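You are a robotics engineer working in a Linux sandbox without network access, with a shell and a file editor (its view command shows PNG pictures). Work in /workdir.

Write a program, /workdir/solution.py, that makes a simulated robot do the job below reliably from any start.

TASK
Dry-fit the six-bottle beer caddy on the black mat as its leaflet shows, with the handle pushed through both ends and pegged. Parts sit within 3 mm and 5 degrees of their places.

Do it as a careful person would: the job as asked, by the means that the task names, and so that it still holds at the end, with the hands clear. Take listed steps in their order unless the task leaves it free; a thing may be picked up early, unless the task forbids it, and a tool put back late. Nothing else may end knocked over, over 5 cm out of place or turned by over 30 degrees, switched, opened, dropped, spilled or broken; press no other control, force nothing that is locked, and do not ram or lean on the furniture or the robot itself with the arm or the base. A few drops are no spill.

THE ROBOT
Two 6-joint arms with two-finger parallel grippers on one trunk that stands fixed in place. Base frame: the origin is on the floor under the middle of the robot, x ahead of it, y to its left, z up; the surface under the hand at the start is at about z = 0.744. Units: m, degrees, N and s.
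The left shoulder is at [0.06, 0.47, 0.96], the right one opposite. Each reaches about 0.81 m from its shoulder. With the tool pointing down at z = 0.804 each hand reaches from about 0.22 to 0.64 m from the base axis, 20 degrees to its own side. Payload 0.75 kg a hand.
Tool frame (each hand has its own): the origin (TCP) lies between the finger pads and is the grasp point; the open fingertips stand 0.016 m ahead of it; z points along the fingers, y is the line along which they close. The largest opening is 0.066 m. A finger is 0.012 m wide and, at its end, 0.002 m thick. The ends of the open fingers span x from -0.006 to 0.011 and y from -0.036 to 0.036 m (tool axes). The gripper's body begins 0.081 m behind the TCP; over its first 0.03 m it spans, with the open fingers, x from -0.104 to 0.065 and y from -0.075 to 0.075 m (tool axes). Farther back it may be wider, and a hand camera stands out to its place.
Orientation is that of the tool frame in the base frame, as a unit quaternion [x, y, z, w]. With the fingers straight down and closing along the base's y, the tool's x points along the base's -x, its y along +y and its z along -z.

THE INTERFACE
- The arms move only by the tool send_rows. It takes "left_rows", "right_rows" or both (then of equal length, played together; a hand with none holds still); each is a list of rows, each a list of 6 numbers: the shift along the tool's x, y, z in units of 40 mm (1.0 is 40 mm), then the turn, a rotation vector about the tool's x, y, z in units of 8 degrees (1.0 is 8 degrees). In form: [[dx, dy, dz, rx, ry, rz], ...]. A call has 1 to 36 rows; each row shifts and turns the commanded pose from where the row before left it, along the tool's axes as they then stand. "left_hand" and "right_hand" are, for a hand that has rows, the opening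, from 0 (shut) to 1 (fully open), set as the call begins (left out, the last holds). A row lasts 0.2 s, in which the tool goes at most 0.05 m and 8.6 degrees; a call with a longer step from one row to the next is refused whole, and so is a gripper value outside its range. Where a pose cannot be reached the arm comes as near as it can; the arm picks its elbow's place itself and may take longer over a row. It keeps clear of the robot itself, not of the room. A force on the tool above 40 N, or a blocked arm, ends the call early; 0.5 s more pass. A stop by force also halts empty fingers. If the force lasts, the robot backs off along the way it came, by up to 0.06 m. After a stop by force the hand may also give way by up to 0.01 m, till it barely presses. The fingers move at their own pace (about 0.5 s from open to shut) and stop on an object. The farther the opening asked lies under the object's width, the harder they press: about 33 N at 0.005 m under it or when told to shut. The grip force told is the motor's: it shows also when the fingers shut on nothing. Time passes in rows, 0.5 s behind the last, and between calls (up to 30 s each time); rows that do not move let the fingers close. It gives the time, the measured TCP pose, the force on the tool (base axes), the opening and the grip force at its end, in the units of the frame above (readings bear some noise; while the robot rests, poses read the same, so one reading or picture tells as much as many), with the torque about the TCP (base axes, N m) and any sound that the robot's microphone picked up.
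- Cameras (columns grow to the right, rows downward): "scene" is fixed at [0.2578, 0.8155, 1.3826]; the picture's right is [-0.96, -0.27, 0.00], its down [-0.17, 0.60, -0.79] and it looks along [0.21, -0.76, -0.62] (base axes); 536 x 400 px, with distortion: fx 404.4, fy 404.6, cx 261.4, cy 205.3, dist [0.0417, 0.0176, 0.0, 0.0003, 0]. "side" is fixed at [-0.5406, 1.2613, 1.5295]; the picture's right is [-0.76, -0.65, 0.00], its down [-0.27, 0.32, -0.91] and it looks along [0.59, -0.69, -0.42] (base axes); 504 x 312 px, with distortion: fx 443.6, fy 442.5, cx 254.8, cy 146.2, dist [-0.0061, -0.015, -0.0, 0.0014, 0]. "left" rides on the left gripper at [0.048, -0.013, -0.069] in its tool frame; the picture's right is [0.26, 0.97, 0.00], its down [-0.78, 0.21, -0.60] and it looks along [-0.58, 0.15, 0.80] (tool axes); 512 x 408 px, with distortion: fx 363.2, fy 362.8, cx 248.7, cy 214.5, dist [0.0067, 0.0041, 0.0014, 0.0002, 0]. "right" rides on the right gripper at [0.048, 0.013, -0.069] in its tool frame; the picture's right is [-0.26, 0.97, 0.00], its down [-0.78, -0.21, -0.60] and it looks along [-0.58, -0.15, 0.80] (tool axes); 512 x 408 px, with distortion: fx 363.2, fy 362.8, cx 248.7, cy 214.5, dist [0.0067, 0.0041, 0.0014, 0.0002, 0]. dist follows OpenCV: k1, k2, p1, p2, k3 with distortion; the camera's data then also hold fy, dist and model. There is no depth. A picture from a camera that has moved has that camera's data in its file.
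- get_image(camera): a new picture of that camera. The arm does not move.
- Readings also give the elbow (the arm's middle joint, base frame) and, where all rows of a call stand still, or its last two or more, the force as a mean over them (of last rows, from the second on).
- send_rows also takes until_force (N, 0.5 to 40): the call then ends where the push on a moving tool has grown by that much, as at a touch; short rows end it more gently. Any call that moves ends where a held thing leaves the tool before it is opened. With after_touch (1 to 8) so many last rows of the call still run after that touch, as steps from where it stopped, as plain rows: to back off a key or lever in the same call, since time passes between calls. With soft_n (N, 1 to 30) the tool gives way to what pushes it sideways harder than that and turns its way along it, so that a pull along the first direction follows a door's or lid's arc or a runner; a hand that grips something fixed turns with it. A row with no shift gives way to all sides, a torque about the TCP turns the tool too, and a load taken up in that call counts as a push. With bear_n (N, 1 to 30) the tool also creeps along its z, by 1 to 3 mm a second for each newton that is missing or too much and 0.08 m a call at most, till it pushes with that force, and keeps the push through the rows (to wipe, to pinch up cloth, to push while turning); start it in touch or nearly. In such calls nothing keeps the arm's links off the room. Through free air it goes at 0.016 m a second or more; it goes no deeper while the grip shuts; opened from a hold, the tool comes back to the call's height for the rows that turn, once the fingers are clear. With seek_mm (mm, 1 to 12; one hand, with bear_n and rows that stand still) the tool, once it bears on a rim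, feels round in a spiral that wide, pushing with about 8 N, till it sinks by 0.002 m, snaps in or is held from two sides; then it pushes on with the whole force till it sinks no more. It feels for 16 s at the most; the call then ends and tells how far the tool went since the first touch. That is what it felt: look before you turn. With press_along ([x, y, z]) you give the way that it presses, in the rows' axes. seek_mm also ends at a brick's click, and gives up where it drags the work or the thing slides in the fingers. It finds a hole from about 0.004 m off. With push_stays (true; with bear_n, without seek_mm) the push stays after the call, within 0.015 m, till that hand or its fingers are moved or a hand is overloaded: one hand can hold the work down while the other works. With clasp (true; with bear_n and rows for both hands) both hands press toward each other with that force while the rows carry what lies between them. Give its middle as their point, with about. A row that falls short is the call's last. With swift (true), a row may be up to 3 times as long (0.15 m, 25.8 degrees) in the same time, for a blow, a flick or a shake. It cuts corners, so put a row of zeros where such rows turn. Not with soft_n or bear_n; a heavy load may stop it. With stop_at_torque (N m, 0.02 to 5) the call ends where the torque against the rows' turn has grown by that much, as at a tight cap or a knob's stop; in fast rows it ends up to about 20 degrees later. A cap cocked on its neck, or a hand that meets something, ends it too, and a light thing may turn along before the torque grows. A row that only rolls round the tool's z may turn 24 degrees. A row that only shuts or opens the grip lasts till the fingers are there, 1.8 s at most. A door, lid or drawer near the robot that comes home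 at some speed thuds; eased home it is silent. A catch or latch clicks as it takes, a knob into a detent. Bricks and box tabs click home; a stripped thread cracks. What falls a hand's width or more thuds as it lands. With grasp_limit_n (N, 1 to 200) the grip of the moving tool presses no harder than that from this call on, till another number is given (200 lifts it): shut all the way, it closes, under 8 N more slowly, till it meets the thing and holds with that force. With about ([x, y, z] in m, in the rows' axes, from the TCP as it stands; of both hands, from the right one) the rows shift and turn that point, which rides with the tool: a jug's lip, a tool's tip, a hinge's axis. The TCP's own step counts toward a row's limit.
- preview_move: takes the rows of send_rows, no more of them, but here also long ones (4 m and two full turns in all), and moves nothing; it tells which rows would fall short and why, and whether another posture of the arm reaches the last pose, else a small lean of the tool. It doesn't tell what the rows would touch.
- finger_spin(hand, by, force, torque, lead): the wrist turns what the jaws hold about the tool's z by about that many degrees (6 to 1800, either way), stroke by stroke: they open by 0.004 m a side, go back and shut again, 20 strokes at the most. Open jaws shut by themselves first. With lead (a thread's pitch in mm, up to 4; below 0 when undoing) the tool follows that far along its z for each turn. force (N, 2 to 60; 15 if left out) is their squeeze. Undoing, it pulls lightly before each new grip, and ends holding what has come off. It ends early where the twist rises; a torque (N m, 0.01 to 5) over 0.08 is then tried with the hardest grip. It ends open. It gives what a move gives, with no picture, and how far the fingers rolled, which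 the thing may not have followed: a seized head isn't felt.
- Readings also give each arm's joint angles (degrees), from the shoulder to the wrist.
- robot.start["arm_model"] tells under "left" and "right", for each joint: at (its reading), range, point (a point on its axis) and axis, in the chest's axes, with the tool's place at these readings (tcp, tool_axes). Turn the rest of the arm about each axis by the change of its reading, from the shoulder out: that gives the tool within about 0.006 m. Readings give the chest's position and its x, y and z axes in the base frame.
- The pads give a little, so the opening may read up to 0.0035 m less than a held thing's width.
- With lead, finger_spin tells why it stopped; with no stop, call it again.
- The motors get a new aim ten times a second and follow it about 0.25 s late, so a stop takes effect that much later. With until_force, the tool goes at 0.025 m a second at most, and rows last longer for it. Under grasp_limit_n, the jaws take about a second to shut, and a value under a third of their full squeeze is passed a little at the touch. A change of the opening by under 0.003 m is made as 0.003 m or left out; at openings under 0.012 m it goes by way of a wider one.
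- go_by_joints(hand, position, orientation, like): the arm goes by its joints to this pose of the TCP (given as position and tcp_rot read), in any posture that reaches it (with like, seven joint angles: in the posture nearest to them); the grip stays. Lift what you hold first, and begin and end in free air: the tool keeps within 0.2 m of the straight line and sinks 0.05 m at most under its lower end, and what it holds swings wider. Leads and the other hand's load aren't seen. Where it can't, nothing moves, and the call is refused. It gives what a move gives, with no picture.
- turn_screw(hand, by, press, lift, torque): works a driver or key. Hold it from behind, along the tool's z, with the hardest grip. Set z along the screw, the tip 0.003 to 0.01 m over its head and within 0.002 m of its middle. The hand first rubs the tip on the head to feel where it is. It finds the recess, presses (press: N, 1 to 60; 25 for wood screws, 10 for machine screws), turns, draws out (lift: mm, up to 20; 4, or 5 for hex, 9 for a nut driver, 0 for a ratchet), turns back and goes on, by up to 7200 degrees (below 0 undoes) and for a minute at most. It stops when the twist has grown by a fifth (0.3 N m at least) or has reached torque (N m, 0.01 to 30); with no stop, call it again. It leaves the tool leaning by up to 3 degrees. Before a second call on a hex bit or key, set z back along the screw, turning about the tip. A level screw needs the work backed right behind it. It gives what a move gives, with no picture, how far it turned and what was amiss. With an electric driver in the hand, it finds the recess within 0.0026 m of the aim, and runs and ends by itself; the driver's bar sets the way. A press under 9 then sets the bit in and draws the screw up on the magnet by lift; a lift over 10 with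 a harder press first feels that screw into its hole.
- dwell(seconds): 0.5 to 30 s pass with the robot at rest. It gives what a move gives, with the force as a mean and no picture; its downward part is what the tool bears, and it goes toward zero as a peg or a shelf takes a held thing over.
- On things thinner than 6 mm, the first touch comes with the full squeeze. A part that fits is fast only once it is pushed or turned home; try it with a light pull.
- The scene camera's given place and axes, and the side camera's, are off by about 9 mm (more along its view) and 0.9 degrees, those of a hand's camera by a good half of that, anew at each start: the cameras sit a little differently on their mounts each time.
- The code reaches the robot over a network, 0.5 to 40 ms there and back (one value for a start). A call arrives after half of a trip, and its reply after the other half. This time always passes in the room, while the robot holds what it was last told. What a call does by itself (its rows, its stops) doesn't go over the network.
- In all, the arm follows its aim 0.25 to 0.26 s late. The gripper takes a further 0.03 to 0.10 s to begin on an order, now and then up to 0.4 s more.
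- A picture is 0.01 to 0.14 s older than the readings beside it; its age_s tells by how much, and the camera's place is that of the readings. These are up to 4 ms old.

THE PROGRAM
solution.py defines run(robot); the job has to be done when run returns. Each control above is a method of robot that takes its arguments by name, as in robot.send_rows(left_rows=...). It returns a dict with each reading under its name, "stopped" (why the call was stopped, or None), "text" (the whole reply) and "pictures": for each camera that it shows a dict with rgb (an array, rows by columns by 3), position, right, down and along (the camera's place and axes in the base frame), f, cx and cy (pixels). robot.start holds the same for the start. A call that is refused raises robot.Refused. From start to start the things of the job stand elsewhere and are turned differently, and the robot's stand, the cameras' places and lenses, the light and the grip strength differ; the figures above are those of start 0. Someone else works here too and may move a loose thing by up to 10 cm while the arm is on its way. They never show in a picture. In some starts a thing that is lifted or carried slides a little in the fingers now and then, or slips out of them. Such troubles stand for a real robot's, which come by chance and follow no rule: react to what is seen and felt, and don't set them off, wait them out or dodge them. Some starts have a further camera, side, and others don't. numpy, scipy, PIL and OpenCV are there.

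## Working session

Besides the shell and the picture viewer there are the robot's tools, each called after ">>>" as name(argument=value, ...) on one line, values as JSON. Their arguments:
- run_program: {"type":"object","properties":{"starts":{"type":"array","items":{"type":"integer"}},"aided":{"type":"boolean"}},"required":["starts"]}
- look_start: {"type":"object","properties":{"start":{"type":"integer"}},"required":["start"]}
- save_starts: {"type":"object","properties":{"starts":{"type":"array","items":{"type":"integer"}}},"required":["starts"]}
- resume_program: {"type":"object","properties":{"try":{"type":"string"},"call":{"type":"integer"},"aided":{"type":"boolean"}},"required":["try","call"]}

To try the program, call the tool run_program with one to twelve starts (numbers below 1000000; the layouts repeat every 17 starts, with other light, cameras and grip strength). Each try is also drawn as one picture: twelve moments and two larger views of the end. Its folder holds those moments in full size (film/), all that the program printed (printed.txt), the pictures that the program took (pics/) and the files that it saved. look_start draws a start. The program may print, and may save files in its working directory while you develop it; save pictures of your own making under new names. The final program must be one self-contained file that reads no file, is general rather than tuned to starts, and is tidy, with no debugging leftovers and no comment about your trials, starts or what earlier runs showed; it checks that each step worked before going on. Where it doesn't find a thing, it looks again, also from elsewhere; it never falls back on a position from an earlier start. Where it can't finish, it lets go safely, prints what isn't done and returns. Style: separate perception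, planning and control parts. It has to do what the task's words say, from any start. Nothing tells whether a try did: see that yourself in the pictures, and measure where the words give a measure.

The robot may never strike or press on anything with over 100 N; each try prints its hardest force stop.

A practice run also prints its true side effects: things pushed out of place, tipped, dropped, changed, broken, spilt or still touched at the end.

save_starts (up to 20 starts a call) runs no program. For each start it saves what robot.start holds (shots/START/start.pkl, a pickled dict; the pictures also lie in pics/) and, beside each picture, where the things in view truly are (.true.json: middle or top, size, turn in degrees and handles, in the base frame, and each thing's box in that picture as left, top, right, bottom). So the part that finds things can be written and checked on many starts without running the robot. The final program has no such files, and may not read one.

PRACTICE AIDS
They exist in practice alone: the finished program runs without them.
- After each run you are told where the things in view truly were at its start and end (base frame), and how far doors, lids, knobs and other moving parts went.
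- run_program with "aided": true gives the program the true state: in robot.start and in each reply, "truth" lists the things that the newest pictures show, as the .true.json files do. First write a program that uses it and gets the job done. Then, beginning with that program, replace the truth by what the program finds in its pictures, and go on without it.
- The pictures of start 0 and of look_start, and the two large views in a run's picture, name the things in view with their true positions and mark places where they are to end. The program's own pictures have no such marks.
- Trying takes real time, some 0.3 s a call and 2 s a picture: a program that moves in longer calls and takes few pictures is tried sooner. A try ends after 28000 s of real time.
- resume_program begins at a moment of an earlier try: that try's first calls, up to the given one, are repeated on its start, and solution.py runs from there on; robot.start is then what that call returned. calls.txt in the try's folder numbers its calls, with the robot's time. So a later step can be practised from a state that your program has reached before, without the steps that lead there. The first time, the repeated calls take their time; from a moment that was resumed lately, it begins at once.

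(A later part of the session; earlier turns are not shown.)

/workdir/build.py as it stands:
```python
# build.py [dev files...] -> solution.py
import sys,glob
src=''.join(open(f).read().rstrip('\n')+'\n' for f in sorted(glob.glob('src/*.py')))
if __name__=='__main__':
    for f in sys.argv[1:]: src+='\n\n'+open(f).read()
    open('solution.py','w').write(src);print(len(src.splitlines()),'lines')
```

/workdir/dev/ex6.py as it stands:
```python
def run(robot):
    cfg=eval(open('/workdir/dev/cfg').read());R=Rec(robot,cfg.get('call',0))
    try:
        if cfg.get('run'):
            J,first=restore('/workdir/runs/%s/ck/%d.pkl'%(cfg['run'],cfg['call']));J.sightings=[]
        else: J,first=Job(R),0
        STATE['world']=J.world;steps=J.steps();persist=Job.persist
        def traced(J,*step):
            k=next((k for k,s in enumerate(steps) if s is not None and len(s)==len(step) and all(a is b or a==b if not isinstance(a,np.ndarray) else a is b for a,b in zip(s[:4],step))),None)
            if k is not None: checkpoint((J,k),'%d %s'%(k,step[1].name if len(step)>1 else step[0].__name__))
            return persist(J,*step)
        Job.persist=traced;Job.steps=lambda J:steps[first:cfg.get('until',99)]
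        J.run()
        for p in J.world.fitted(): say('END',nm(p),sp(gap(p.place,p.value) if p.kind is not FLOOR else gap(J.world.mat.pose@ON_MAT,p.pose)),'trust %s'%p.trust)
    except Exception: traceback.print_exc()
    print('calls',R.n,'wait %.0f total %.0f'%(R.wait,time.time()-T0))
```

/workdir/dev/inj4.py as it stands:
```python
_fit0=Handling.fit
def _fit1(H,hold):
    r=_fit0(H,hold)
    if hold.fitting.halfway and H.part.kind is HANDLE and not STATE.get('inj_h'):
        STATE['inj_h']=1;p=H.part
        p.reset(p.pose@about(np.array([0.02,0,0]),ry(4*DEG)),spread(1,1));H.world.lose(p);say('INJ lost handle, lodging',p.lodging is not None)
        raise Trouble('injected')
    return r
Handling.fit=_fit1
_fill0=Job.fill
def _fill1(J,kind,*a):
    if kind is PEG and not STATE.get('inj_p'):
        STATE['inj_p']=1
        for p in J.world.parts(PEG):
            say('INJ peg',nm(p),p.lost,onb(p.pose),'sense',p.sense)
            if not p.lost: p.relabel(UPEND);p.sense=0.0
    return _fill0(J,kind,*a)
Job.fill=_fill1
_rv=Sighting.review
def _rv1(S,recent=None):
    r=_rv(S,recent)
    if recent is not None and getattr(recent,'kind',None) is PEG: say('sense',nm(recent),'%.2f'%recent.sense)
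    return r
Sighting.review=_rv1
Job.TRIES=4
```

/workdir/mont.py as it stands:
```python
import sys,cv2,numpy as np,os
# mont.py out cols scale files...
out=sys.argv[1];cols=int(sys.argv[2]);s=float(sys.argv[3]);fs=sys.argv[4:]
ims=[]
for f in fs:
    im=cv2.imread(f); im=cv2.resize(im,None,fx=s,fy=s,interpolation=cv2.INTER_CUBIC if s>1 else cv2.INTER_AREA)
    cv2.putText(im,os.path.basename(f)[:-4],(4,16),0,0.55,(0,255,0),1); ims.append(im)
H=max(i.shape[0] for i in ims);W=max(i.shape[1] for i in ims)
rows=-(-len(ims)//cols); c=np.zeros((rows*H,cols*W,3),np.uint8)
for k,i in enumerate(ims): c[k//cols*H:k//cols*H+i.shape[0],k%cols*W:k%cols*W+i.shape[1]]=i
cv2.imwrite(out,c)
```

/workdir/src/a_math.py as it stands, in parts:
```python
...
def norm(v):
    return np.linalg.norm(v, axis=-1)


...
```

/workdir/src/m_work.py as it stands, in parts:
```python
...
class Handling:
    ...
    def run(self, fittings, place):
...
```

>>> run_program(starts=[272,273,274,275,276,277,278,279,280,281])

```text
start 272: the program ran to its end; ended at 1540 s after 766 calls; force stops 0; side effects: none; picture: runs/075_start272/film.png
truly, at the start (base frame, m): caddy floor middle [0.552, -0.002, 0.751], turned -90.0 degrees; end panel middle [0.505, -0.332, 0.874], turned 0.0 degrees; pale slat middle [0.419, 0.395, 0.763], turned 0.0 degrees; red slat middle [0.419, 0.227, 0.763], turned 0.0 degrees; pale slat middle [0.419, 0.311, 0.763], turned 0.0 degrees; top rail middle [0.35, -0.002, 0.757], turned -90.0 degrees; short divider middle [0.505, -0.207, 0.781], turned 0.0 degrees; handle peg middle [0.581, 0.373, 0.77], turned -92.0 degrees; end panel middle [0.505, -0.395, 0.874], turned 0.0 degrees; pale slat middle [0.413, 0.436, 0.753], turned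 -4.0 degrees; red slat middle [0.419, 0.185, 0.763], turned 0.0 degrees; pale slat middle [0.419, 0.269, 0.763], turned 0.0 degrees; top rail middle [0.412, -0.002, 0.757], turned -90.0 degrees; short divider middle [0.505, -0.267, 0.781], turned 0.0 degrees; handle peg middle [0.586, 0.175, 0.77], turned 101.0 degrees; long divider middle [0.335, -0.292, 0.786], turned -90.0 degrees
truly, at the end (base frame, m): caddy floor middle [0.551, -0.002, 0.751], turned -93.0 degrees; end panel middle [0.545, -0.114, 0.872], turned -3.0 degrees; pale slat middle [0.476, 0.003, 0.837], turned 87.0 degrees; red slat middle [0.476, 0.003, 0.811], turned 87.0 degrees; pale slat middle [0.476, 0.003, 0.785], turned 87.0 degrees; top rail middle [0.468, 0.003, 0.855], turned -93.0 degrees; short divider middle [0.549, -0.037, 0.795], turned -3.0 degrees; handle peg middle [0.544, -0.128, 0.984], turned 40.0 degrees; end panel middle [0.558, 0.11, 0.872], turned 177.0 degrees; pale slat middle [0.628, -0.006, 0.837], turned 87.0 degrees; red slat middle [0.628, -0.006, 0.811], turned 87.0 degrees; pale slat middle [0.628, -0.006, 0.785], turned 87.0 degrees; top rail middle [0.636, -0.007, 0.855], turned -93.0 degrees; short divider middle [0.553, 0.035, 0.795], turned 177.0 degrees; handle peg middle [0.559, 0.125, 0.984], turned 134.0 degrees; long divider middle [0.551, -0.001, 0.792], turned 87.0 degrees
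Trouble: the pale slat does not sit in its place
Trouble: the handle does not sit in its place
Trouble: the handle does not sit in its place
Trouble: the goal is not free
Trouble: the goal is not free
The caddy is assembled.

start 273: the program ran to its end; ended at 1673 s after 902 calls; force stops 0; side effects: none; picture: runs/075_start273/film.png
truly, at the start (base frame, m): caddy floor middle [0.552, -0.002, 0.751], turned -90.0 degrees; end panel middle [0.505, -0.332, 0.874], turned 0.0 degrees; pale slat middle [0.419, 0.395, 0.763], turned 0.0 degrees; red slat middle [0.419, 0.226, 0.763], turned 0.0 degrees; pale slat middle [0.419, 0.311, 0.763], turned 0.0 degrees; top rail middle [0.354, -0.009, 0.757], turned -90.0 degrees; short divider middle [0.505, -0.207, 0.781], turned 0.0 degrees; handle peg middle [0.552, 0.271, 0.77], turned 124.0 degrees; end panel middle [0.505, -0.396, 0.874], turned 0.0 degrees; pale slat middle [0.419, 0.353, 0.763], turned 0.0 degrees; red slat middle [0.419, 0.185, 0.763], turned 0.0 degrees; pale slat middle [0.647, 0.291, 0.753], turned -90.0 degrees; top rail middle [0.412, -0.002, 0.757], turned -90.0 degrees; short divider middle [0.505, -0.267, 0.781], turned 0.0 degrees; handle peg middle [0.576, 0.362, 0.77], turned -61.0 degrees; long divider middle [0.335, -0.293, 0.786], turned -90.0 degrees
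truly, at the end (base frame, m): caddy floor middle [0.552, -0.002, 0.751], turned -93.0 degrees; end panel middle [0.546, -0.114, 0.872], turned -3.0 degrees; pale slat middle [0.476, 0.003, 0.837], turned 87.0 degrees; red slat middle [0.477, 0.003, 0.811], turned 87.0 degrees; pale slat middle [0.476, 0.003, 0.785], turned 87.0 degrees; top rail middle [0.468, 0.003, 0.856], turned -93.0 degrees; short divider middle [0.551, -0.037, 0.795], turned -4.0 degrees; handle peg middle [0.559, 0.124, 0.984], turned 49.0 degrees; end panel middle [0.559, 0.11, 0.872], turned 177.0 degrees; pale slat middle [0.628, -0.006, 0.837], turned -93.0 degrees; red slat middle [0.628, -0.006, 0.811], turned 87.0 degrees; pale slat middle [0.628, -0.006, 0.785], turned -93.0 degrees; top rail middle [0.636, -0.007, 0.856], turned -93.0 degrees; short divider middle [0.555, 0.035, 0.795], turned -3.0 degrees; handle peg middle [0.544, -0.13, 0.985], turned 108.0 degrees; long divider middle [0.553, -0.001, 0.792], turned 87.0 degrees
Trouble: the handle or the caddy is not seen where it should be
Trouble: the handle cannot be fitted as it is now held
Trouble: no way was found to bring the handle into its place
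Trouble: the handle cannot be fitted as it is now held
Trouble: no way was found to bring the handle into its place
Trouble: no way was found to bring the handle into its place
The caddy is assembled.

start 274: the program ran to its end; ended at 1454 s after 770 calls; force stops 0; side effects: none; picture: runs/075_start274/film.png
truly, at the start (base frame, m): caddy floor middle [0.552, -0.002, 0.751], turned -90.0 degrees; end panel middle [0.505, -0.332, 0.874], turned 0.0 degrees; pale slat middle [0.419, 0.395, 0.763], turned 0.0 degrees; red slat middle [0.419, 0.227, 0.763], turned 0.0 degrees; pale slat middle [0.419, 0.311, 0.763], turned 0.0 degrees; top rail middle [0.35, -0.002, 0.757], turned -90.0 degrees; short divider middle [0.505, -0.207, 0.781], turned 0.0 degrees; handle peg middle [0.466, 0.426, 0.766], turned 120.0 degrees; end panel middle [0.505, -0.395, 0.874], turned 0.0 degrees; pale slat middle [0.419, 0.353, 0.763], turned 0.0 degrees; red slat middle [0.419, 0.185, 0.763], turned 0.0 degrees; pale slat middle [0.419, 0.269, 0.763], turned 0.0 degrees; top rail middle [0.413, -0.002, 0.757], turned -88.0 degrees; short divider middle [0.505, -0.267, 0.781], turned 0.0 degrees; handle peg middle [0.676, 0.163, 0.766], turned -28.0 degrees; long divider middle [0.335, -0.292, 0.786], turned -90.0 degrees
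truly, at the end (base frame, m): caddy floor middle [0.551, -0.003, 0.751], turned -94.0 degrees; end panel middle [0.543, -0.114, 0.872], turned -4.0 degrees; pale slat middle [0.475, 0.003, 0.837], turned -94.0 degrees; red slat middle [0.475, 0.003, 0.811], turned 86.0 degrees; pale slat middle [0.475, 0.003, 0.785], turned 86.0 degrees; top rail middle [0.467, 0.003, 0.855], turned -94.0 degrees; short divider middle [0.549, -0.038, 0.795], turned -4.0 degrees; handle peg middle [0.543, -0.129, 0.984], turned -44.0 degrees; end panel middle [0.558, 0.109, 0.872], turned 176.0 degrees; pale slat middle [0.627, -0.007, 0.837], turned 86.0 degrees; red slat middle [0.627, -0.007, 0.811], turned 86.0 degrees; pale slat middle [0.626, -0.008, 0.785], turned 86.0 degrees; top rail middle [0.635, -0.008, 0.855], turned -94.0 degrees; short divider middle [0.554, 0.034, 0.795], turned -3.0 degrees; handle peg middle [0.56, 0.124, 0.984], turned -3.0 degrees; long divider middle [0.551, -0.002, 0.792], turned 86.0 degrees
The caddy is assembled.

start 275: the program ran to its end; ended at 1257 s after 662 calls; force stops 0; side effects: none; picture: runs/075_start275/film.png
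truly, at the start (base frame, m): caddy floor middle [0.545, 0.001, 0.751], turned -89.0 degrees; end panel middle [0.505, -0.332, 0.874], turned 0.0 degrees; pale slat middle [0.419, 0.395, 0.763], turned 0.0 degrees; red slat middle [0.421, 0.227, 0.763], turned 0.0 degrees; pale slat middle [0.419, 0.311, 0.763], turned 0.0 degrees; top rail middle [0.35, -0.002, 0.757], turned -90.0 degrees; short divider middle [0.505, -0.207, 0.781], turned 0.0 degrees; handle peg middle [0.658, 0.246, 0.766], turned 27.0 degrees; end panel middle [0.505, -0.396, 0.874], turned 0.0 degrees; pale slat middle [0.419, 0.353, 0.763], turned 0.0 degrees; red slat middle [0.419, 0.185, 0.763], turned 0.0 degrees; pale slat middle [0.419, 0.269, 0.763], turned 0.0 degrees; top rail middle [0.412, -0.002, 0.757], turned -90.0 degrees; short divider middle [0.505, -0.267, 0.781], turned 0.0 degrees; handle peg middle [0.657, 0.293, 0.766], turned -161.0 degrees; long divider middle [0.335, -0.293, 0.786], turned -90.0 degrees
truly, at the end (base frame, m): caddy floor middle [0.551, -0.003, 0.751], turned -94.0 degrees; end panel middle [0.543, -0.115, 0.872], turned -4.0 degrees; pale slat middle [0.475, 0.002, 0.837], turned 86.0 degrees; red slat middle [0.475, 0.002, 0.811], turned 86.0 degrees; pale slat middle [0.475, 0.002, 0.785], turned 86.0 degrees; top rail middle [0.466, 0.003, 0.855], turned -94.0 degrees; short divider middle [0.548, -0.039, 0.795], turned -4.0 degrees; handle peg middle [0.558, 0.124, 0.984], turned 22.0 degrees; end panel middle [0.557, 0.109, 0.872], turned 176.0 degrees; pale slat middle [0.626, -0.007, 0.837], turned 86.0 degrees; red slat middle [0.626, -0.008, 0.811], turned 86.0 degrees; pale slat middle [0.626, -0.008, 0.785], turned 86.0 degrees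; top rail middle [0.635, -0.008, 0.855], turned -94.0 degrees; short divider middle [0.553, 0.033, 0.795], turned 176.0 degrees; handle peg middle [0.543, -0.13, 0.984], turned -159.0 degrees; long divider middle [0.551, -0.003, 0.792], turned 86.0 degrees
The caddy is assembled.

start 276: the program ran to its end; ended at 1283 s after 670 calls; force stops 0; side effects: none; picture: runs/075_start276/film.png
truly, at the start (base frame, m): caddy floor middle [0.552, -0.002, 0.751], turned -90.0 degrees; end panel middle [0.505, -0.332, 0.874], turned 0.0 degrees; pale slat middle [0.419, 0.395, 0.763], turned 0.0 degrees; red slat middle [0.419, 0.226, 0.763], turned 0.0 degrees; pale slat middle [0.419, 0.311, 0.763], turned 0.0 degrees; top rail middle [0.35, -0.002, 0.757], turned -90.0 degrees; short divider middle [0.505, -0.207, 0.781], turned 0.0 degrees; handle peg middle [0.567, 0.271, 0.772], turned -176.0 degrees; end panel middle [0.505, -0.396, 0.874], turned 0.0 degrees; pale slat middle [0.419, 0.353, 0.763], turned 0.0 degrees; red slat middle [0.419, 0.185, 0.763], turned 0.0 degrees; pale slat middle [0.419, 0.269, 0.763], turned 0.0 degrees; top rail middle [0.412, -0.002, 0.757], turned -90.0 degrees; short divider middle [0.505, -0.267, 0.781], turned 0.0 degrees; handle peg middle [0.59, 0.177, 0.77], turned 119.0 degrees; long divider middle [0.335, -0.293, 0.786], turned -90.0 degrees
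truly, at the end (base frame, m): caddy floor middle [0.552, -0.001, 0.751], turned -94.0 degrees; end panel middle [0.545, -0.113, 0.872], turned -4.0 degrees; pale slat middle [0.476, 0.004, 0.837], turned 86.0 degrees; red slat middle [0.476, 0.004, 0.811], turned 86.0 degrees; pale slat middle [0.476, 0.004, 0.785], turned 86.0 degrees; top rail middle [0.468, 0.004, 0.855], turned -94.0 degrees; short divider middle [0.55, -0.037, 0.795], turned -4.0 degrees; handle peg middle [0.543, -0.13, 0.984], turned -170.0 degrees; end panel middle [0.56, 0.111, 0.872], turned 176.0 degrees; pale slat middle [0.628, -0.006, 0.837], turned 86.0 degrees; red slat middle [0.628, -0.006, 0.811], turned 86.0 degrees; pale slat middle [0.628, -0.007, 0.785], turned 86.0 degrees; top rail middle [0.637, -0.007, 0.855], turned -94.0 degrees; short divider middle [0.555, 0.035, 0.795], turned -4.0 degrees; handle peg middle [0.56, 0.124, 0.985], turned 120.0 degrees; long divider middle [0.552, -0.001, 0.792], turned 86.0 degrees
The caddy is assembled.

start 277: the program ran to its end; ended at 1554 s after 844 calls; force stops 0; side effects: none; picture: runs/075_start277/film.png
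truly, at the start (base frame, m): caddy floor middle [0.551, 0.001, 0.751], turned -87.0 degrees; end panel middle [0.505, -0.332, 0.874], turned 0.0 degrees; pale slat middle [0.644, 0.365, 0.753], turned -91.0 degrees; red slat middle [0.419, 0.226, 0.763], turned 0.0 degrees; pale slat middle [0.419, 0.311, 0.763], turned 0.0 degrees; top rail middle [0.35, -0.002, 0.757], turned -90.0 degrees; short divider middle [0.505, -0.207, 0.781], turned 0.0 degrees; handle peg middle [0.569, 0.306, 0.77], turned -54.0 degrees; end panel middle [0.505, -0.396, 0.874], turned 0.0 degrees; pale slat middle [0.419, 0.353, 0.763], turned 0.0 degrees; red slat middle [0.419, 0.185, 0.763], turned 0.0 degrees; pale slat middle [0.419, 0.269, 0.763], turned 0.0 degrees; top rail middle [0.412, -0.002, 0.757], turned -90.0 degrees; short divider middle [0.505, -0.267, 0.781], turned 0.0 degrees; handle peg middle [0.545, 0.386, 0.77], turned -37.0 degrees; long divider middle [0.335, -0.293, 0.786], turned -90.0 degrees
truly, at the end (base frame, m): caddy floor middle [0.552, -0.004, 0.751], turned -94.0 degrees; end panel middle [0.545, -0.116, 0.872], turned -4.0 degrees; pale slat middle [0.476, 0.001, 0.837], turned -94.0 degrees; red slat middle [0.628, -0.008, 0.811], turned 86.0 degrees; pale slat middle [0.476, 0.001, 0.785], turned 86.0 degrees; top rail middle [0.467, 0.001, 0.855], turned -94.0 degrees; short divider middle [0.55, -0.039, 0.795], turned -3.0 degrees; handle peg middle [0.543, -0.131, 0.984], turned -100.0 degrees; end panel middle [0.558, 0.108, 0.872], turned 176.0 degrees; pale slat middle [0.628, -0.008, 0.837], turned 86.0 degrees; red slat middle [0.476, 0.001, 0.811], turned -94.0 degrees; pale slat middle [0.627, -0.009, 0.785], turned 86.0 degrees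; top rail middle [0.636, -0.009, 0.855], turned -94.0 degrees; short divider middle [0.554, 0.033, 0.795], turned -3.0 degrees; handle peg middle [0.56, 0.122, 0.984], turned -62.0 degrees; long divider middle [0.552, -0.003, 0.792], turned 86.0 degrees
Trouble: the pale slat does not go in
Trouble: the handle is not where it was
The caddy is assembled.

start 278: the program ran to its end; ended at 1275 s after 670 calls; force stops 0; side effects: none; picture: runs/075_start278/film.png
truly, at the start (base frame, m): caddy floor middle [0.552, -0.002, 0.751], turned -90.0 degrees; end panel middle [0.505, -0.332, 0.874], turned 0.0 degrees; pale slat middle [0.419, 0.395, 0.763], turned 0.0 degrees; red slat middle [0.419, 0.227, 0.763], turned 0.0 degrees; pale slat middle [0.4, 0.437, 0.753], turned 172.0 degrees; top rail middle [0.35, -0.002, 0.757], turned -90.0 degrees; short divider middle [0.505, -0.207, 0.781], turned 0.0 degrees; handle peg middle [0.626, 0.247, 0.766], turned 103.0 degrees; end panel middle [0.505, -0.395, 0.874], turned 0.0 degrees; pale slat middle [0.419, 0.353, 0.763], turned 0.0 degrees; red slat middle [0.419, 0.185, 0.763], turned 0.0 degrees; pale slat middle [0.419, 0.269, 0.763], turned 0.0 degrees; top rail middle [0.412, -0.002, 0.757], turned -90.0 degrees; short divider middle [0.505, -0.267, 0.781], turned 0.0 degrees; handle peg middle [0.567, 0.217, 0.772], turned -151.0 degrees; long divider middle [0.335, -0.292, 0.786], turned -90.0 degrees
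truly, at the end (base frame, m): caddy floor middle [0.55, -0.004, 0.751], turned -94.0 degrees; end panel middle [0.543, -0.116, 0.872], turned -4.0 degrees; pale slat middle [0.474, 0.002, 0.837], turned 86.0 degrees; red slat middle [0.474, 0.002, 0.811], turned 86.0 degrees; pale slat middle [0.474, 0.001, 0.785], turned -94.0 degrees; top rail middle [0.466, 0.002, 0.855], turned -94.0 degrees; short divider middle [0.548, -0.039, 0.795], turned -4.0 degrees; handle peg middle [0.542, -0.131, 0.984], turned 126.0 degrees; end panel middle [0.557, 0.108, 0.872], turned 176.0 degrees; pale slat middle [0.626, -0.008, 0.837], turned 86.0 degrees; red slat middle [0.626, -0.008, 0.811], turned 86.0 degrees; pale slat middle [0.626, -0.009, 0.785], turned 86.0 degrees; top rail middle [0.634, -0.009, 0.855], turned -94.0 degrees; short divider middle [0.553, 0.032, 0.795], turned -3.0 degrees; handle peg middle [0.558, 0.122, 0.984], turned -127.0 degrees; long divider middle [0.55, -0.003, 0.792], turned -94.0 degrees
The caddy is assembled.

start 279: the program ran to its end; ended at 1355 s after 728 calls; force stops 0; side effects: none; picture: runs/075_start279/film.png
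truly, at the start (base frame, m): caddy floor middle [0.552, -0.002, 0.751], turned -90.0 degrees; end panel middle [0.505, -0.332, 0.874], turned 0.0 degrees; pale slat middle [0.419, 0.395, 0.763], turned 0.0 degrees; red slat middle [0.419, 0.226, 0.763], turned 0.0 degrees; pale slat middle [0.419, 0.311, 0.763], turned 0.0 degrees; top rail middle [0.35, -0.002, 0.757], turned -90.0 degrees; short divider middle [0.505, -0.207, 0.781], turned 0.0 degrees; handle peg middle [0.588, 0.36, 0.77], turned -61.0 degrees; end panel middle [0.505, -0.396, 0.874], turned 0.0 degrees; pale slat middle [0.419, 0.353, 0.763], turned 0.0 degrees; red slat middle [0.419, 0.185, 0.763], turned 0.0 degrees; pale slat middle [0.419, 0.269, 0.763], turned 0.0 degrees; top rail middle [0.412, -0.002, 0.757], turned -90.0 degrees; short divider middle [0.505, -0.267, 0.781], turned 0.0 degrees; handle peg middle [0.635, 0.262, 0.766], turned -172.0 degrees; long divider middle [0.335, -0.293, 0.786], turned -90.0 degrees
truly, at the end (base frame, m): caddy floor middle [0.552, -0.002, 0.751], turned -93.0 degrees; end panel middle [0.544, -0.114, 0.872], turned -3.0 degrees; pale slat middle [0.475, 0.003, 0.837], turned 86.0 degrees; red slat middle [0.475, 0.003, 0.811], turned 86.0 degrees; pale slat middle [0.475, 0.003, 0.785], turned 86.0 degrees; top rail middle [0.467, 0.003, 0.855], turned -93.0 degrees; short divider middle [0.549, -0.038, 0.795], turned -3.0 degrees; handle peg middle [0.543, -0.127, 0.984], turned 143.0 degrees; end panel middle [0.558, 0.11, 0.872], turned 177.0 degrees; pale slat middle [0.627, -0.006, 0.837], turned 87.0 degrees; red slat middle [0.627, -0.006, 0.811], turned 86.0 degrees; pale slat middle [0.627, -0.007, 0.785], turned 87.0 degrees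; top rail middle [0.635, -0.007, 0.855], turned -94.0 degrees; short divider middle [0.554, 0.034, 0.795], turned -3.0 degrees; handle peg middle [0.559, 0.125, 0.984], turned 120.0 degrees; long divider middle [0.551, -0.001, 0.792], turned 87.0 degrees
The caddy is assembled.

start 280: the program ran to its end; ended at 1328 s after 759 calls; force stops 0; side effects: none; picture: runs/075_start280/film.png
truly, at the start (base frame, m): caddy floor middle [0.552, -0.002, 0.751], turned -90.0 degrees; end panel middle [0.505, -0.332, 0.874], turned 0.0 degrees; pale slat middle [0.419, 0.395, 0.763], turned 0.0 degrees; red slat middle [0.419, 0.227, 0.763], turned 0.0 degrees; pale slat middle [0.419, 0.311, 0.763], turned 0.0 degrees; top rail middle [0.35, -0.002, 0.757], turned -90.0 degrees; short divider middle [0.505, -0.207, 0.781], turned 0.0 degrees; handle peg middle [0.465, 0.165, 0.765], turned -91.0 degrees; end panel middle [0.505, -0.395, 0.874], turned 0.0 degrees; pale slat middle [0.419, 0.353, 0.763], turned 0.0 degrees; red slat middle [0.419, 0.185, 0.763], turned 0.0 degrees; pale slat middle [0.419, 0.269, 0.763], turned 0.0 degrees; top rail middle [0.41, -0.004, 0.757], turned -91.0 degrees; short divider middle [0.505, -0.267, 0.781], turned 0.0 degrees; handle peg middle [0.594, 0.373, 0.77], turned 114.0 degrees; long divider middle [0.335, -0.292, 0.786], turned -90.0 degrees
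truly, at the end (base frame, m): caddy floor middle [0.55, -0.002, 0.751], turned -95.0 degrees; end panel middle [0.54, -0.114, 0.872], turned -5.0 degrees; pale slat middle [0.474, 0.005, 0.837], turned 85.0 degrees; red slat middle [0.625, -0.008, 0.811], turned 85.0 degrees; pale slat middle [0.474, 0.005, 0.785], turned 85.0 degrees; top rail middle [0.465, 0.006, 0.855], turned -95.0 degrees; short divider middle [0.547, -0.038, 0.795], turned -6.0 degrees; handle peg middle [0.538, -0.129, 0.984], turned 152.0 degrees; end panel middle [0.559, 0.11, 0.872], turned 175.0 degrees; pale slat middle [0.625, -0.008, 0.837], turned 85.0 degrees; red slat middle [0.474, 0.005, 0.811], turned -95.0 degrees; pale slat middle [0.625, -0.009, 0.785], turned 85.0 degrees; top rail middle [0.634, -0.009, 0.855], turned -95.0 degrees; short divider middle [0.553, 0.034, 0.795], turned -5.0 degrees; handle peg middle [0.56, 0.124, 0.984], turned 159.0 degrees; long divider middle [0.55, -0.001, 0.792], turned 85.0 degrees
Trouble: the long divider does not go in
Trouble: the right hand is not where it was sent
The caddy is assembled.

start 281: the program ran to its end; ended at 1521 s after 845 calls; force stops 0; side effects: none; picture: runs/075_start281/film.png
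truly, at the start (base frame, m): caddy floor middle [0.552, -0.002, 0.751], turned -90.0 degrees; end panel middle [0.505, -0.332, 0.874], turned 0.0 degrees; pale slat middle [0.419, 0.395, 0.763], turned 0.0 degrees; red slat middle [0.419, 0.226, 0.763], turned 0.0 degrees; pale slat middle [0.419, 0.311, 0.763], turned 0.0 degrees; top rail middle [0.35, -0.002, 0.757], turned -90.0 degrees; short divider middle [0.505, -0.207, 0.781], turned 0.0 degrees; handle peg middle [0.584, 0.298, 0.772], turned 129.0 degrees; end panel middle [0.505, -0.396, 0.874], turned 0.0 degrees; pale slat middle [0.419, 0.353, 0.763], turned 0.0 degrees; red slat middle [0.481, 0.159, 0.754], turned 180.0 degrees; pale slat middle [0.419, 0.269, 0.763], turned 0.0 degrees; top rail middle [0.412, -0.002, 0.757], turned -90.0 degrees; short divider middle [0.505, -0.267, 0.781], turned 0.0 degrees; handle peg middle [0.265, 0.201, 0.766], turned -52.0 degrees; long divider middle [0.335, -0.293, 0.786], turned -90.0 degrees
truly, at the end (base frame, m): caddy floor middle [0.553, -0.004, 0.751], turned -94.0 degrees; end panel middle [0.546, -0.116, 0.872], turned -4.0 degrees; pale slat middle [0.477, 0.001, 0.837], turned -93.0 degrees; red slat middle [0.477, 0.001, 0.811], turned -93.0 degrees; pale slat middle [0.477, 0.0, 0.785], turned 87.0 degrees; top rail middle [0.469, 0.001, 0.856], turned -94.0 degrees; short divider middle [0.551, -0.039, 0.795], turned -3.0 degrees; handle peg middle [0.56, 0.123, 0.984], turned 133.0 degrees; end panel middle [0.56, 0.108, 0.872], turned 176.0 degrees; pale slat middle [0.629, -0.008, 0.837], turned -93.0 degrees; red slat middle [0.629, -0.008, 0.811], turned -93.0 degrees; pale slat middle [0.629, -0.009, 0.785], turned -93.0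 degrees; top rail middle [0.637, -0.009, 0.856], turned -94.0 degrees; short divider middle [0.555, 0.032, 0.795], turned -4.0 degrees; handle peg middle [0.546, -0.13, 0.984], turned -63.0 degrees; long divider middle [0.553, -0.004, 0.792], turned -94.0 degrees
Trouble: the left hand is not where it was sent
Trouble: the pale slat does not go in
The caddy is assembled.
```

```bash
cd /workdir; md5sum solution.py; ls runs/075_start280 runs/075_start280/film | head -40
```

```text
1f76983eccd6aec971be4d23b700a4de  solution.py
runs/075_start280:
calls.txt
film
film.png
pics
printed.txt
solution.py

runs/075_start280/film:
00_0s.png
01_49s.png
02_82s.png
03_145s.png
04_209s.png
05_323s.png
06_448s.png
07_620s.png
08_790s.png
09_976s.png
10_1140s.png
11_1328s.png
```

View /workdir/runs/075_start280/film.png

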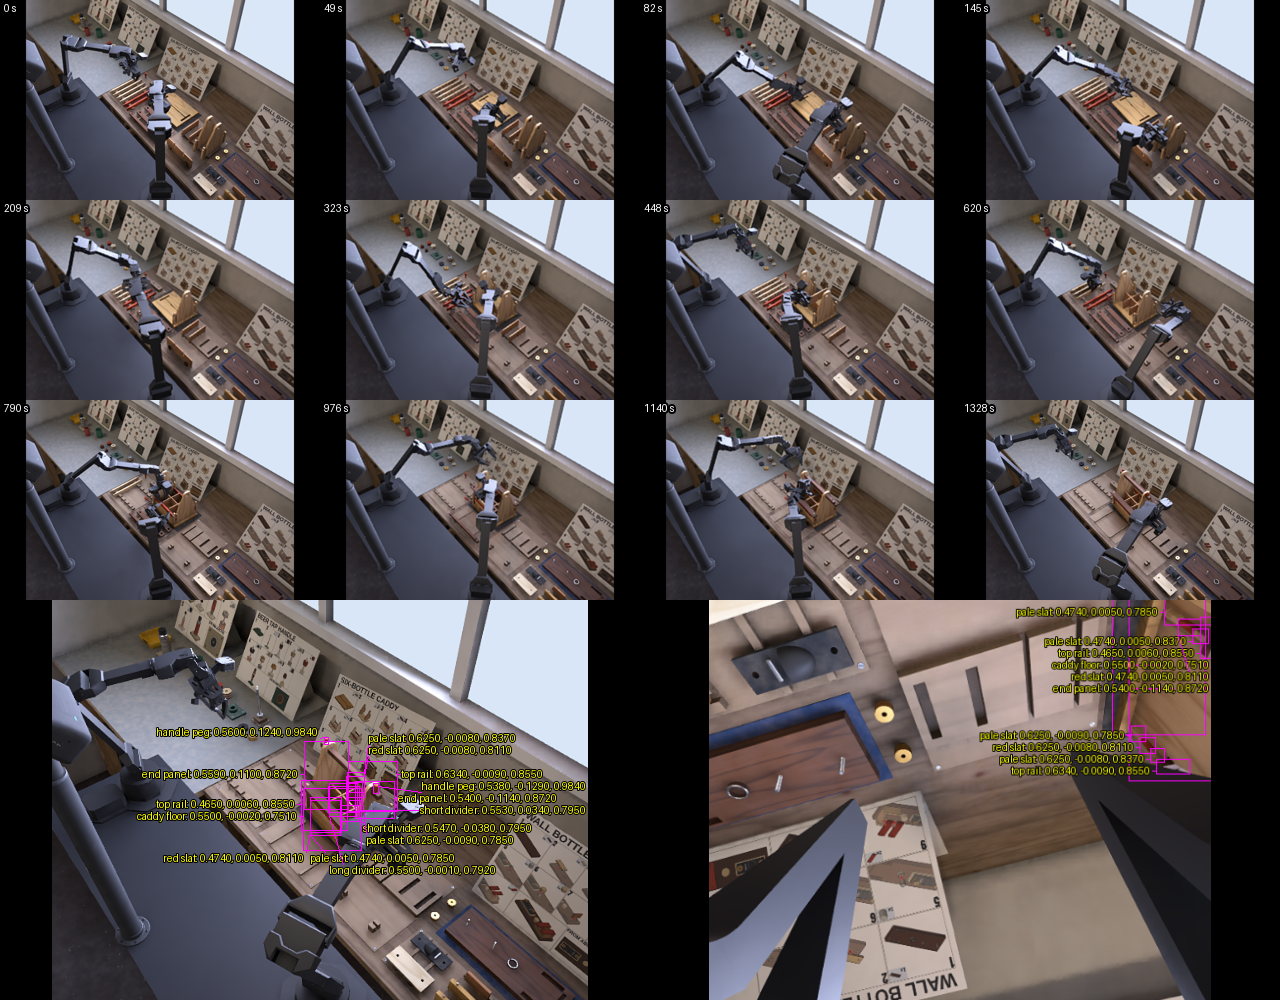

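```bash
cd /workdir && cat > dev/meas.py <<'EOF'
import numpy as np
# floor(x,y,turn) | panel-,panel+ | short-,short+ | long | near slats low..high | far slats | rails near,far | pegs -,+   (mm)
D={272:"551 -2 -93|545 -114 872,558 110 872,549 -37 795,553 35 795,551 -1 792,476 3 785,476 3 811,476 3 837,628 -6 785,628 -6 811,628 -6 837,468 3 855,636 -7 855,544 -128 984,559 125 984",
273:"552 -2 -93|546 -114 872,559 110 872,551 -37 795,555 35 795,553 -1 792,476 3 785,477 3 811,476 3 837,628 -6 785,628 -6 811,628 -6 837,468 3 856,636 -7 856,544 -130 985,559 124 984",
274:"551 -3 -94|543 -114 872,558 109 872,549 -38 795,554 34 795,551 -2 792,475 3 785,475 3 811,475 3 837,626 -8 785,627 -7 811,627 -7 837,467 3 855,635 -8 855,543 -129 984,560 124 984",
275:"551 -3 -94|543 -115 872,557 109 872,548 -39 795,553 33 795,551 -3 792,475 2 785,475 2 811,475 2 837,626 -8 785,626 -8 811,626 -7 837,466 3 855,635 -8 855,543 -130 984,558 124 984",
276:"552 -1 -94|545 -113 872,560 111 872,550 -37 795,555 35 795,552 -1 792,476 4 785,476 4 811,476 4 837,628 -7 785,628 -6 811,628 -6 837,468 4 855,637 -7 855,543 -130 984,560 124 985",
277:"552 -4 -94|545 -116 872,558 108 872,550 -39 795,554 33 795,552 -3 792,476 1 785,476 1 811,476 1 837,627 -9 785,628 -8 811,628 -8 837,467 1 855,636 -9 855,543 -131 984,560 122 984",
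278:"550 -4 -94|543 -116 872,557 108 872,548 -39 795,553 32 795,550 -3 792,474 1 785,474 2 811,474 2 837,626 -9 785,626 -8 811,626 -8 837,466 2 855,634 -9 855,542 -131 984,558 122 984",
279:"552 -2 -93|544 -114 872,558 110 872,549 -38 795,554 34 795,551 -1 792,475 3 785,475 3 811,475 3 837,627 -7 785,627 -6 811,627 -6 837,467 3 855,635 -7 855,543 -127 984,559 125 984",
280:"550 -2 -95|540 -114 872,559 110 872,547 -38 795,553 34 795,550 -1 792,474 5 785,474 5 811,474 5 837,625 -9 785,625 -8 811,625 -8 837,465 6 855,634 -9 855,538 -129 984,560 124 984",
281:"553 -4 -94|546 -116 872,560 108 872,551 -39 795,555 32 795,553 -4 792,477 0 785,477 1 811,477 1 837,629 -9 785,629 -8 811,629 -8 837,469 1 856,637 -9 856,546 -130 984,560 123 984"}
N=np.array([(0,-112,872),(0,112,872),(0,-35.85,795),(0,35.85,795),(0,0,792),*[(s*76.1,0,z) for s in(-1,1) for z in(785,811,837)],(-84.5,0,855),(84.5,0,855),(0,-127.2,984),(0,127.2,984)])
names='panel panel short short long slat slat slat slat slat slat rail rail peg peg'.split()
for k,v in D.items():
    f,p=v.split('|');f=np.array(f.split(),float);P=np.array([x.split() for x in p.split(',')],float)
    def err(a):
        a=np.radians(a+90);R=np.array([[np.cos(a),-np.sin(a),0],[np.sin(a),np.cos(a),0],[0,0,1]])
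        return np.linalg.norm(P-[f[0],f[1],0]-N@R.T,axis=1)
    A=f[2]+np.linspace(-.5,.5,21);a=min(A,key=lambda a:(err(a)[:13]**2).sum());e=err(a)
    print(k,'turn %.2f'%a,'worst board %.1f'%e[:13].max(),'pegs',e[13:].round(1),'| at the printed turn: %.1f'%err(f[2]).max())
EOF
python3 dev/meas.py
python3 - <<'EOF'
import glob,subprocess
fs=[]
for n in range(272,282):
    p=sorted(glob.glob('/workdir/runs/075_start%d/pics/*_left.png'%n),key=lambda f:int(f.split('/')[-1].split('_')[0]))
    q=sorted(glob.glob('/workdir/runs/075_start%d/pics/*_right.png'%n),key=lambda f:int(f.split('/')[-1].split('_')[0]))
    fs+=[p[-1],q[-1]]
subprocess.run(['python3','mont.py','v/a.png','5','0.75',*fs[::2],*fs[1::2]])
EOF
grep -h -i "thud\|force\b.*stop\|blocked\|left the tool" runs/075_start*/calls.txt | head; head -c 400 runs/075_start272/calls.txt
```

```text
272 turn -93.35 worst board 1.4 pegs [1.1 0.6] | at the printed turn: 1.5
273 turn -93.35 worst board 1.5 pegs [1.5 1.1] | at the printed turn: 1.9
274 turn -93.85 worst board 1.4 pegs [1.1 0.5] | at the printed turn: 1.3
275 turn -93.65 worst board 1.3 pegs [0.1 1.1] | at the printed turn: 1.9
276 turn -93.85 worst board 0.9 pegs [2.1 2.2] | at the printed turn: 2.3
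277 turn -93.50 worst board 1.2 pegs [1.2 1. ] | at the printed turn: 1.8
278 turn -93.70 worst board 1.1 pegs [0.2 1. ] | at the printed turn: 1.3
279 turn -93.50 worst board 1.4 pegs [2.3 0.8] | at the printed turn: 3.1
280 turn -95.00 worst board 1.0 pegs [1.  1.3] | at the printed turn: 1.3
281 turn -93.50 worst board 1.1 pegs [1.2 0.8] | at the printed turn: 2.1
1 4.8 s go_by_joints
2 7.2 s send_rows
3 7.2 s get_image
4 10.6 s send_rows
5 10.7 s get_image
6 14.7 s send_rows
7 14.7 s get_image
8 18.2 s send_rows
9 18.3 s get_image
10 29.1 s send_rows
11 29.1 s get_image
12 35.0 s send_rows
13 35.1 s get_image
14 46.2 s go_by_joints
15 50.2 s send_rows
16 50.2 s get_image
17 56.1 s go_by_joints
18 58.5 s send_rows
19 58.5 s get_image
20 61.1 s send_rows
21 
```

View /workdir/v/a.png

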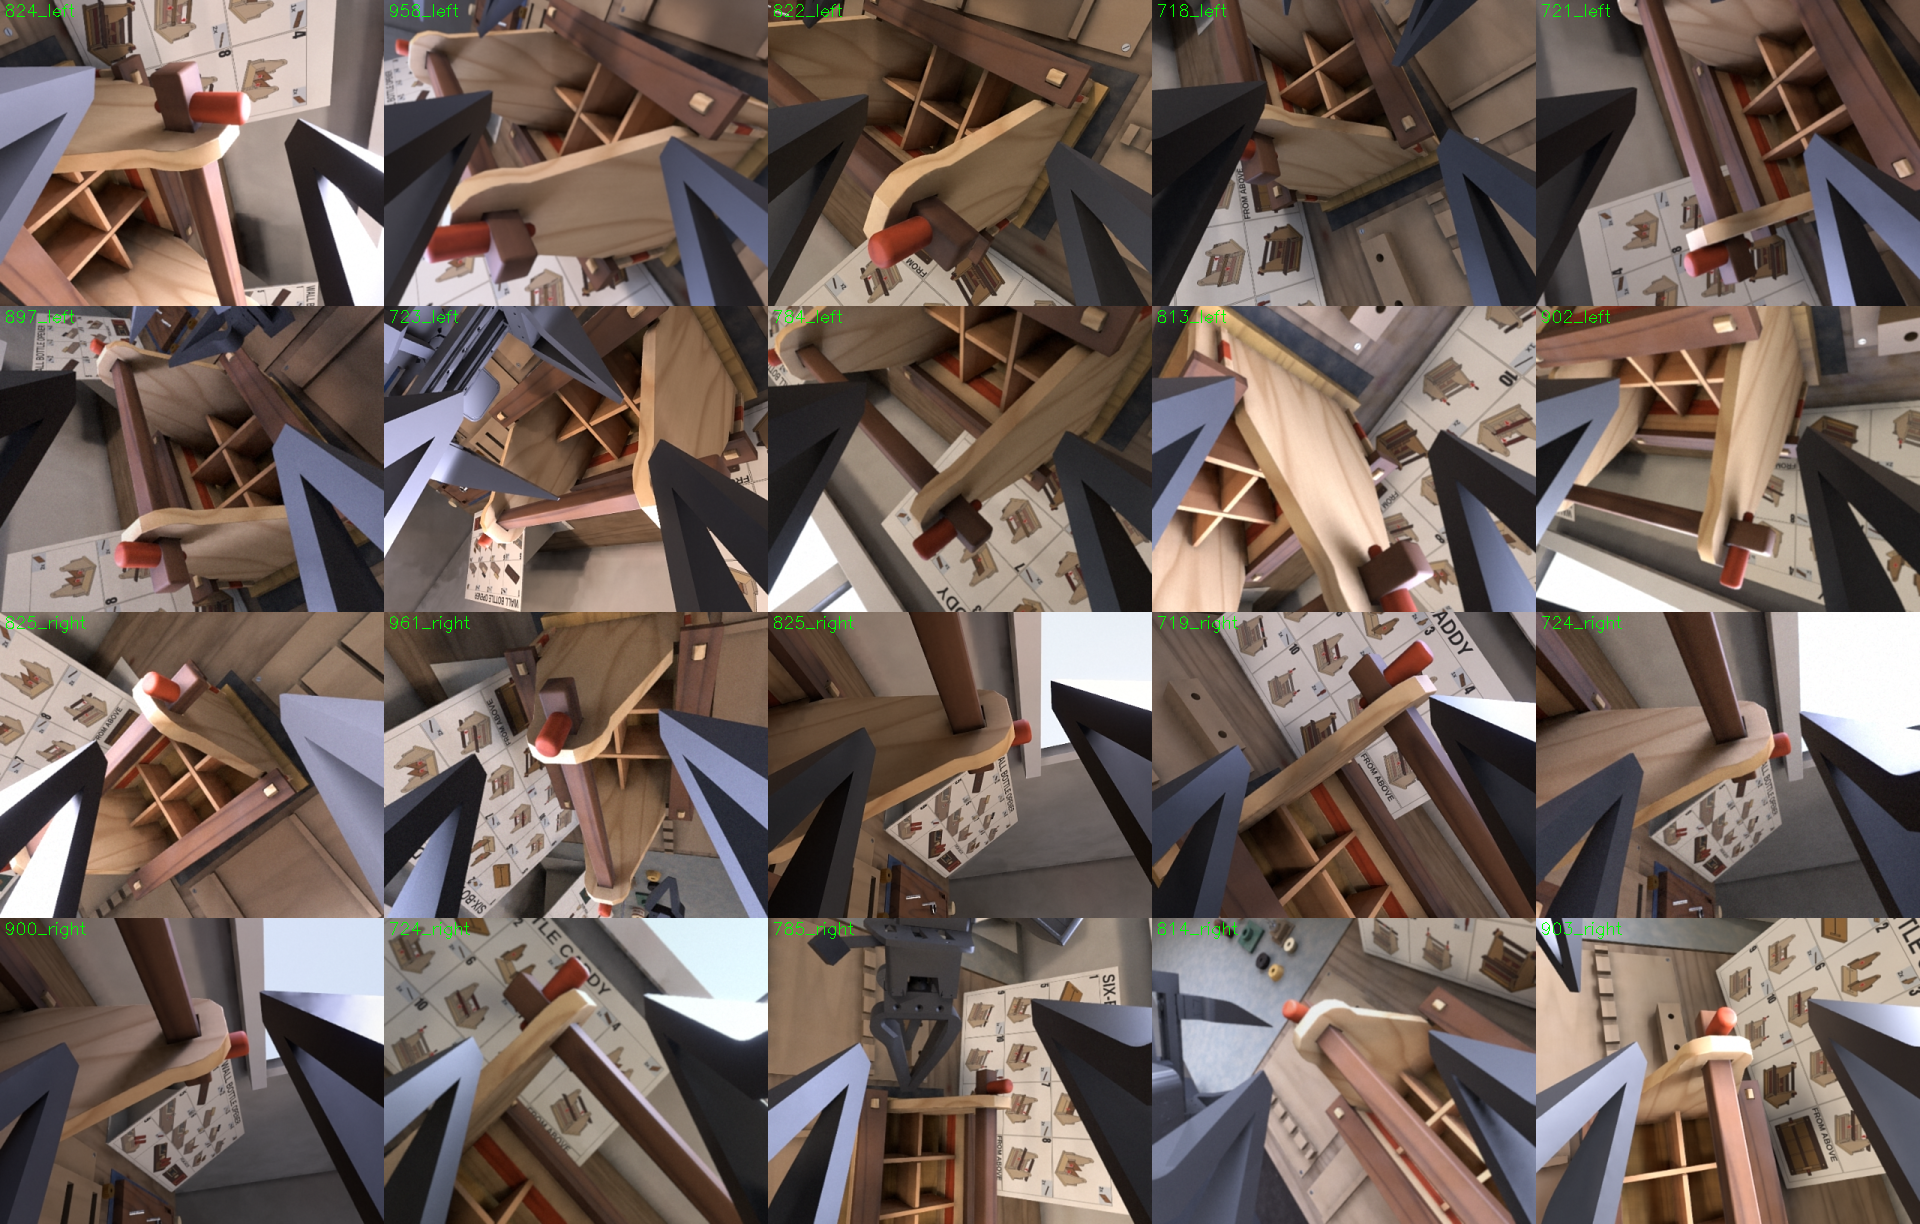

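```bash
cd /workdir && echo "dict(run='073_start268',call=595)" > dev/cfg && sed -i 's/^Job.TRIES=4/Job.TRIES=7/' dev/inj4.py && python3 build.py dev/trace.py dev/ex6.py dev/inj4.py
```

```text
3798 lines
```

>>> resume_program(try="073_start268", call=595)

```text
start 268: the program ran to its end; ended at 1481 s after 221 calls; force stops 0; side effects: none; picture: runs/076_start268/film.png
truly, at the start (base frame, m): caddy floor middle [0.547, -0.004, 0.751], turned -94.0 degrees; end panel middle [0.505, -0.332, 0.874], turned 0.0 degrees; pale slat middle [0.539, 0.438, 0.748], turned -17.0 degrees; red slat middle [0.417, 0.227, 0.763], turned 0.0 degrees; pale slat middle [0.419, 0.311, 0.763], turned 0.0 degrees; top rail middle [0.35, -0.002, 0.757], turned -90.0 degrees; short divider middle [0.505, -0.207, 0.781], turned 0.0 degrees; handle peg middle [0.58, 0.33, 0.77], turned -52.0 degrees; end panel middle [0.505, -0.396, 0.874], turned 0.0 degrees; pale slat middle [0.419, 0.353, 0.763], turned 0.0 degrees; red slat middle [0.419, 0.185, 0.763], turned 0.0 degrees; pale slat middle [0.419, 0.269, 0.763], turned 0.0 degrees; top rail middle [0.402, 0.003, 0.757], turned -88.0 degrees; short divider middle [0.505, -0.267, 0.781], turned 0.0 degrees; handle peg middle [0.59, 0.212, 0.772], turned -90.0 degrees; long divider middle [0.335, -0.293, 0.786], turned -90.0 degrees
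truly, at the end (base frame, m): caddy floor middle [0.551, -0.002, 0.751], turned -94.0 degrees; end panel middle [0.544, -0.114, 0.872], turned -4.0 degrees; pale slat middle [0.475, 0.002, 0.837], turned -94.0 degrees; red slat middle [0.475, 0.003, 0.811], turned 86.0 degrees; pale slat middle [0.476, 0.003, 0.785], turned 86.0 degrees; top rail middle [0.467, 0.003, 0.855], turned -93.0 degrees; short divider middle [0.548, -0.038, 0.795], turned -4.0 degrees; handle peg middle [0.544, -0.129, 0.984], turned 101.0 degrees; end panel middle [0.558, 0.11, 0.872], turned 176.0 degrees; pale slat middle [0.627, -0.008, 0.837], turned 86.0 degrees; red slat middle [0.627, -0.007, 0.811], turned 86.0 degrees; pale slat middle [0.627, -0.007, 0.785], turned -94.0 degrees; top rail middle [0.636, -0.008, 0.855], turned -94.0 degrees; short divider middle [0.554, 0.033, 0.795], turned -4.0 degrees; handle peg middle [0.56, 0.125, 0.984], turned -83.0 degrees; long divider middle [0.551, -0.003, 0.792], turned 86.0 degrees
Trouble: injected
Trouble: the peg cannot be fitted as it is now held
The caddy is assembled.
calls 816 wait 190 total 617
```

```bash
cd /workdir && echo "dict()" > dev/cfg && python3 build.py && md5sum solution.py && cmp solution.py runs/075_start272/solution.py && echo "same as the tried file"; grep -E "INJ|sense|seek|CHECK|END (peg|handle)|TROUBLE" runs/076_start268/log.txt | sed 's/  */ /g' | cut -c1-140 | head -40; echo; grep -n -i "start [0-9]\|trial\|debug\|TODO\|truth\|\.true\|open(\|imwrite\|pickle" solution.py | head; grep -n "^import\|^from" solution.py; grep -n "print(" solution.py
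```

```text
3619 lines
1f76983eccd6aec971be4d23b700a4de  solution.py
same as the tried file
 595 332 CHECKPOINT 15 handle 595
 640 374 INJ lost handle, lodging True
 640 374 seek handle0
 643 377 seek -> (False, '[ 544. -116. 977.] x[-0.07 -1. -0.03] z[-0.01 -0.03 1. ]')
 696 445 CHECKPOINT 16 peg 696
 696 445 INJ peg peg0 False [580. 331. 771.] x[ 0.74 -0.68 -0.01] z[0.02 0.01 1. ] sense 0.0
 696 445 INJ peg peg1 False [591. 213. 772.] x[-0.75 -0.67 -0.02] z[-0.02 -0.01 1. ] sense 0.0
 698 454 sense peg0 -1.00
 700 468 sense peg0 1.00
 702 470 sense peg0 2.00
 710 483 sense peg0 2.00
 710 483 line_up TROUBLE the peg cannot be fitted as it is now held
 711 483 fit TROUBLE the peg cannot be fitted as it is now held
 712 484 sense peg0 2.00
 720 517 sense peg0 2.00
 722 519 sense peg0 2.00
 730 525 sense peg0 2.00
 732 527 sense peg0 2.00
 733 528 sense peg0 2.00
 735 530 sense peg0 2.00
 740 537 sense peg0 2.00
 743 540 sense peg0 2.00
 745 543 sense peg0 2.00
 748 545 sense peg0 2.00
 748 545 CHECKPOINT 17 peg 748
 750 550 sense peg1 -1.00
 752 555 sense peg1 2.00
 754 556 sense peg1 2.00
 761 564 sense peg1 2.00
 763 566 sense peg1 2.00
 764 568 sense peg1 2.00
 769 571 sense peg1 2.00
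 774 574 sense peg1 2.00
 780 582 sense peg1 2.00
 783 586 sense peg1 2.00
 785 588 sense peg1 2.00
 788 590 sense peg1 2.00
 788 590 CHECKPOINT 18 centre 788
 792 594 inspect -> CHECK handle off 1.5 doubt [0.2 0.2 0.2 0.8 0.1 0.1] pegs [np.float64(-1.4), np.float64(-1.7)]
 813 615 inspect -> CHECK handle off 1.1 doubt [0.2 0.4 0.1 0.6 0.1 0.2] pegs [np.float64(0.1), np.float64(-0.7)]

1041:                q = self.true(self.read)
1067:        return q - (self.parent.true(q) - q)
7:from contextlib import contextmanager, suppress
8:from copy import copy
9:from functools import cached_property
11:import cv2
12:import numpy as np
13:from scipy.spatial import cKDTree
14:from scipy.spatial.transform import Rotation
3466:                print("Trouble:", trouble)
3600:        print("Not done: " + "; ".join(faults) if faults else "The caddy is assembled.")
3607:            print("Giving up:", trouble)
3617:        print("Nothing is done:", trouble)
```

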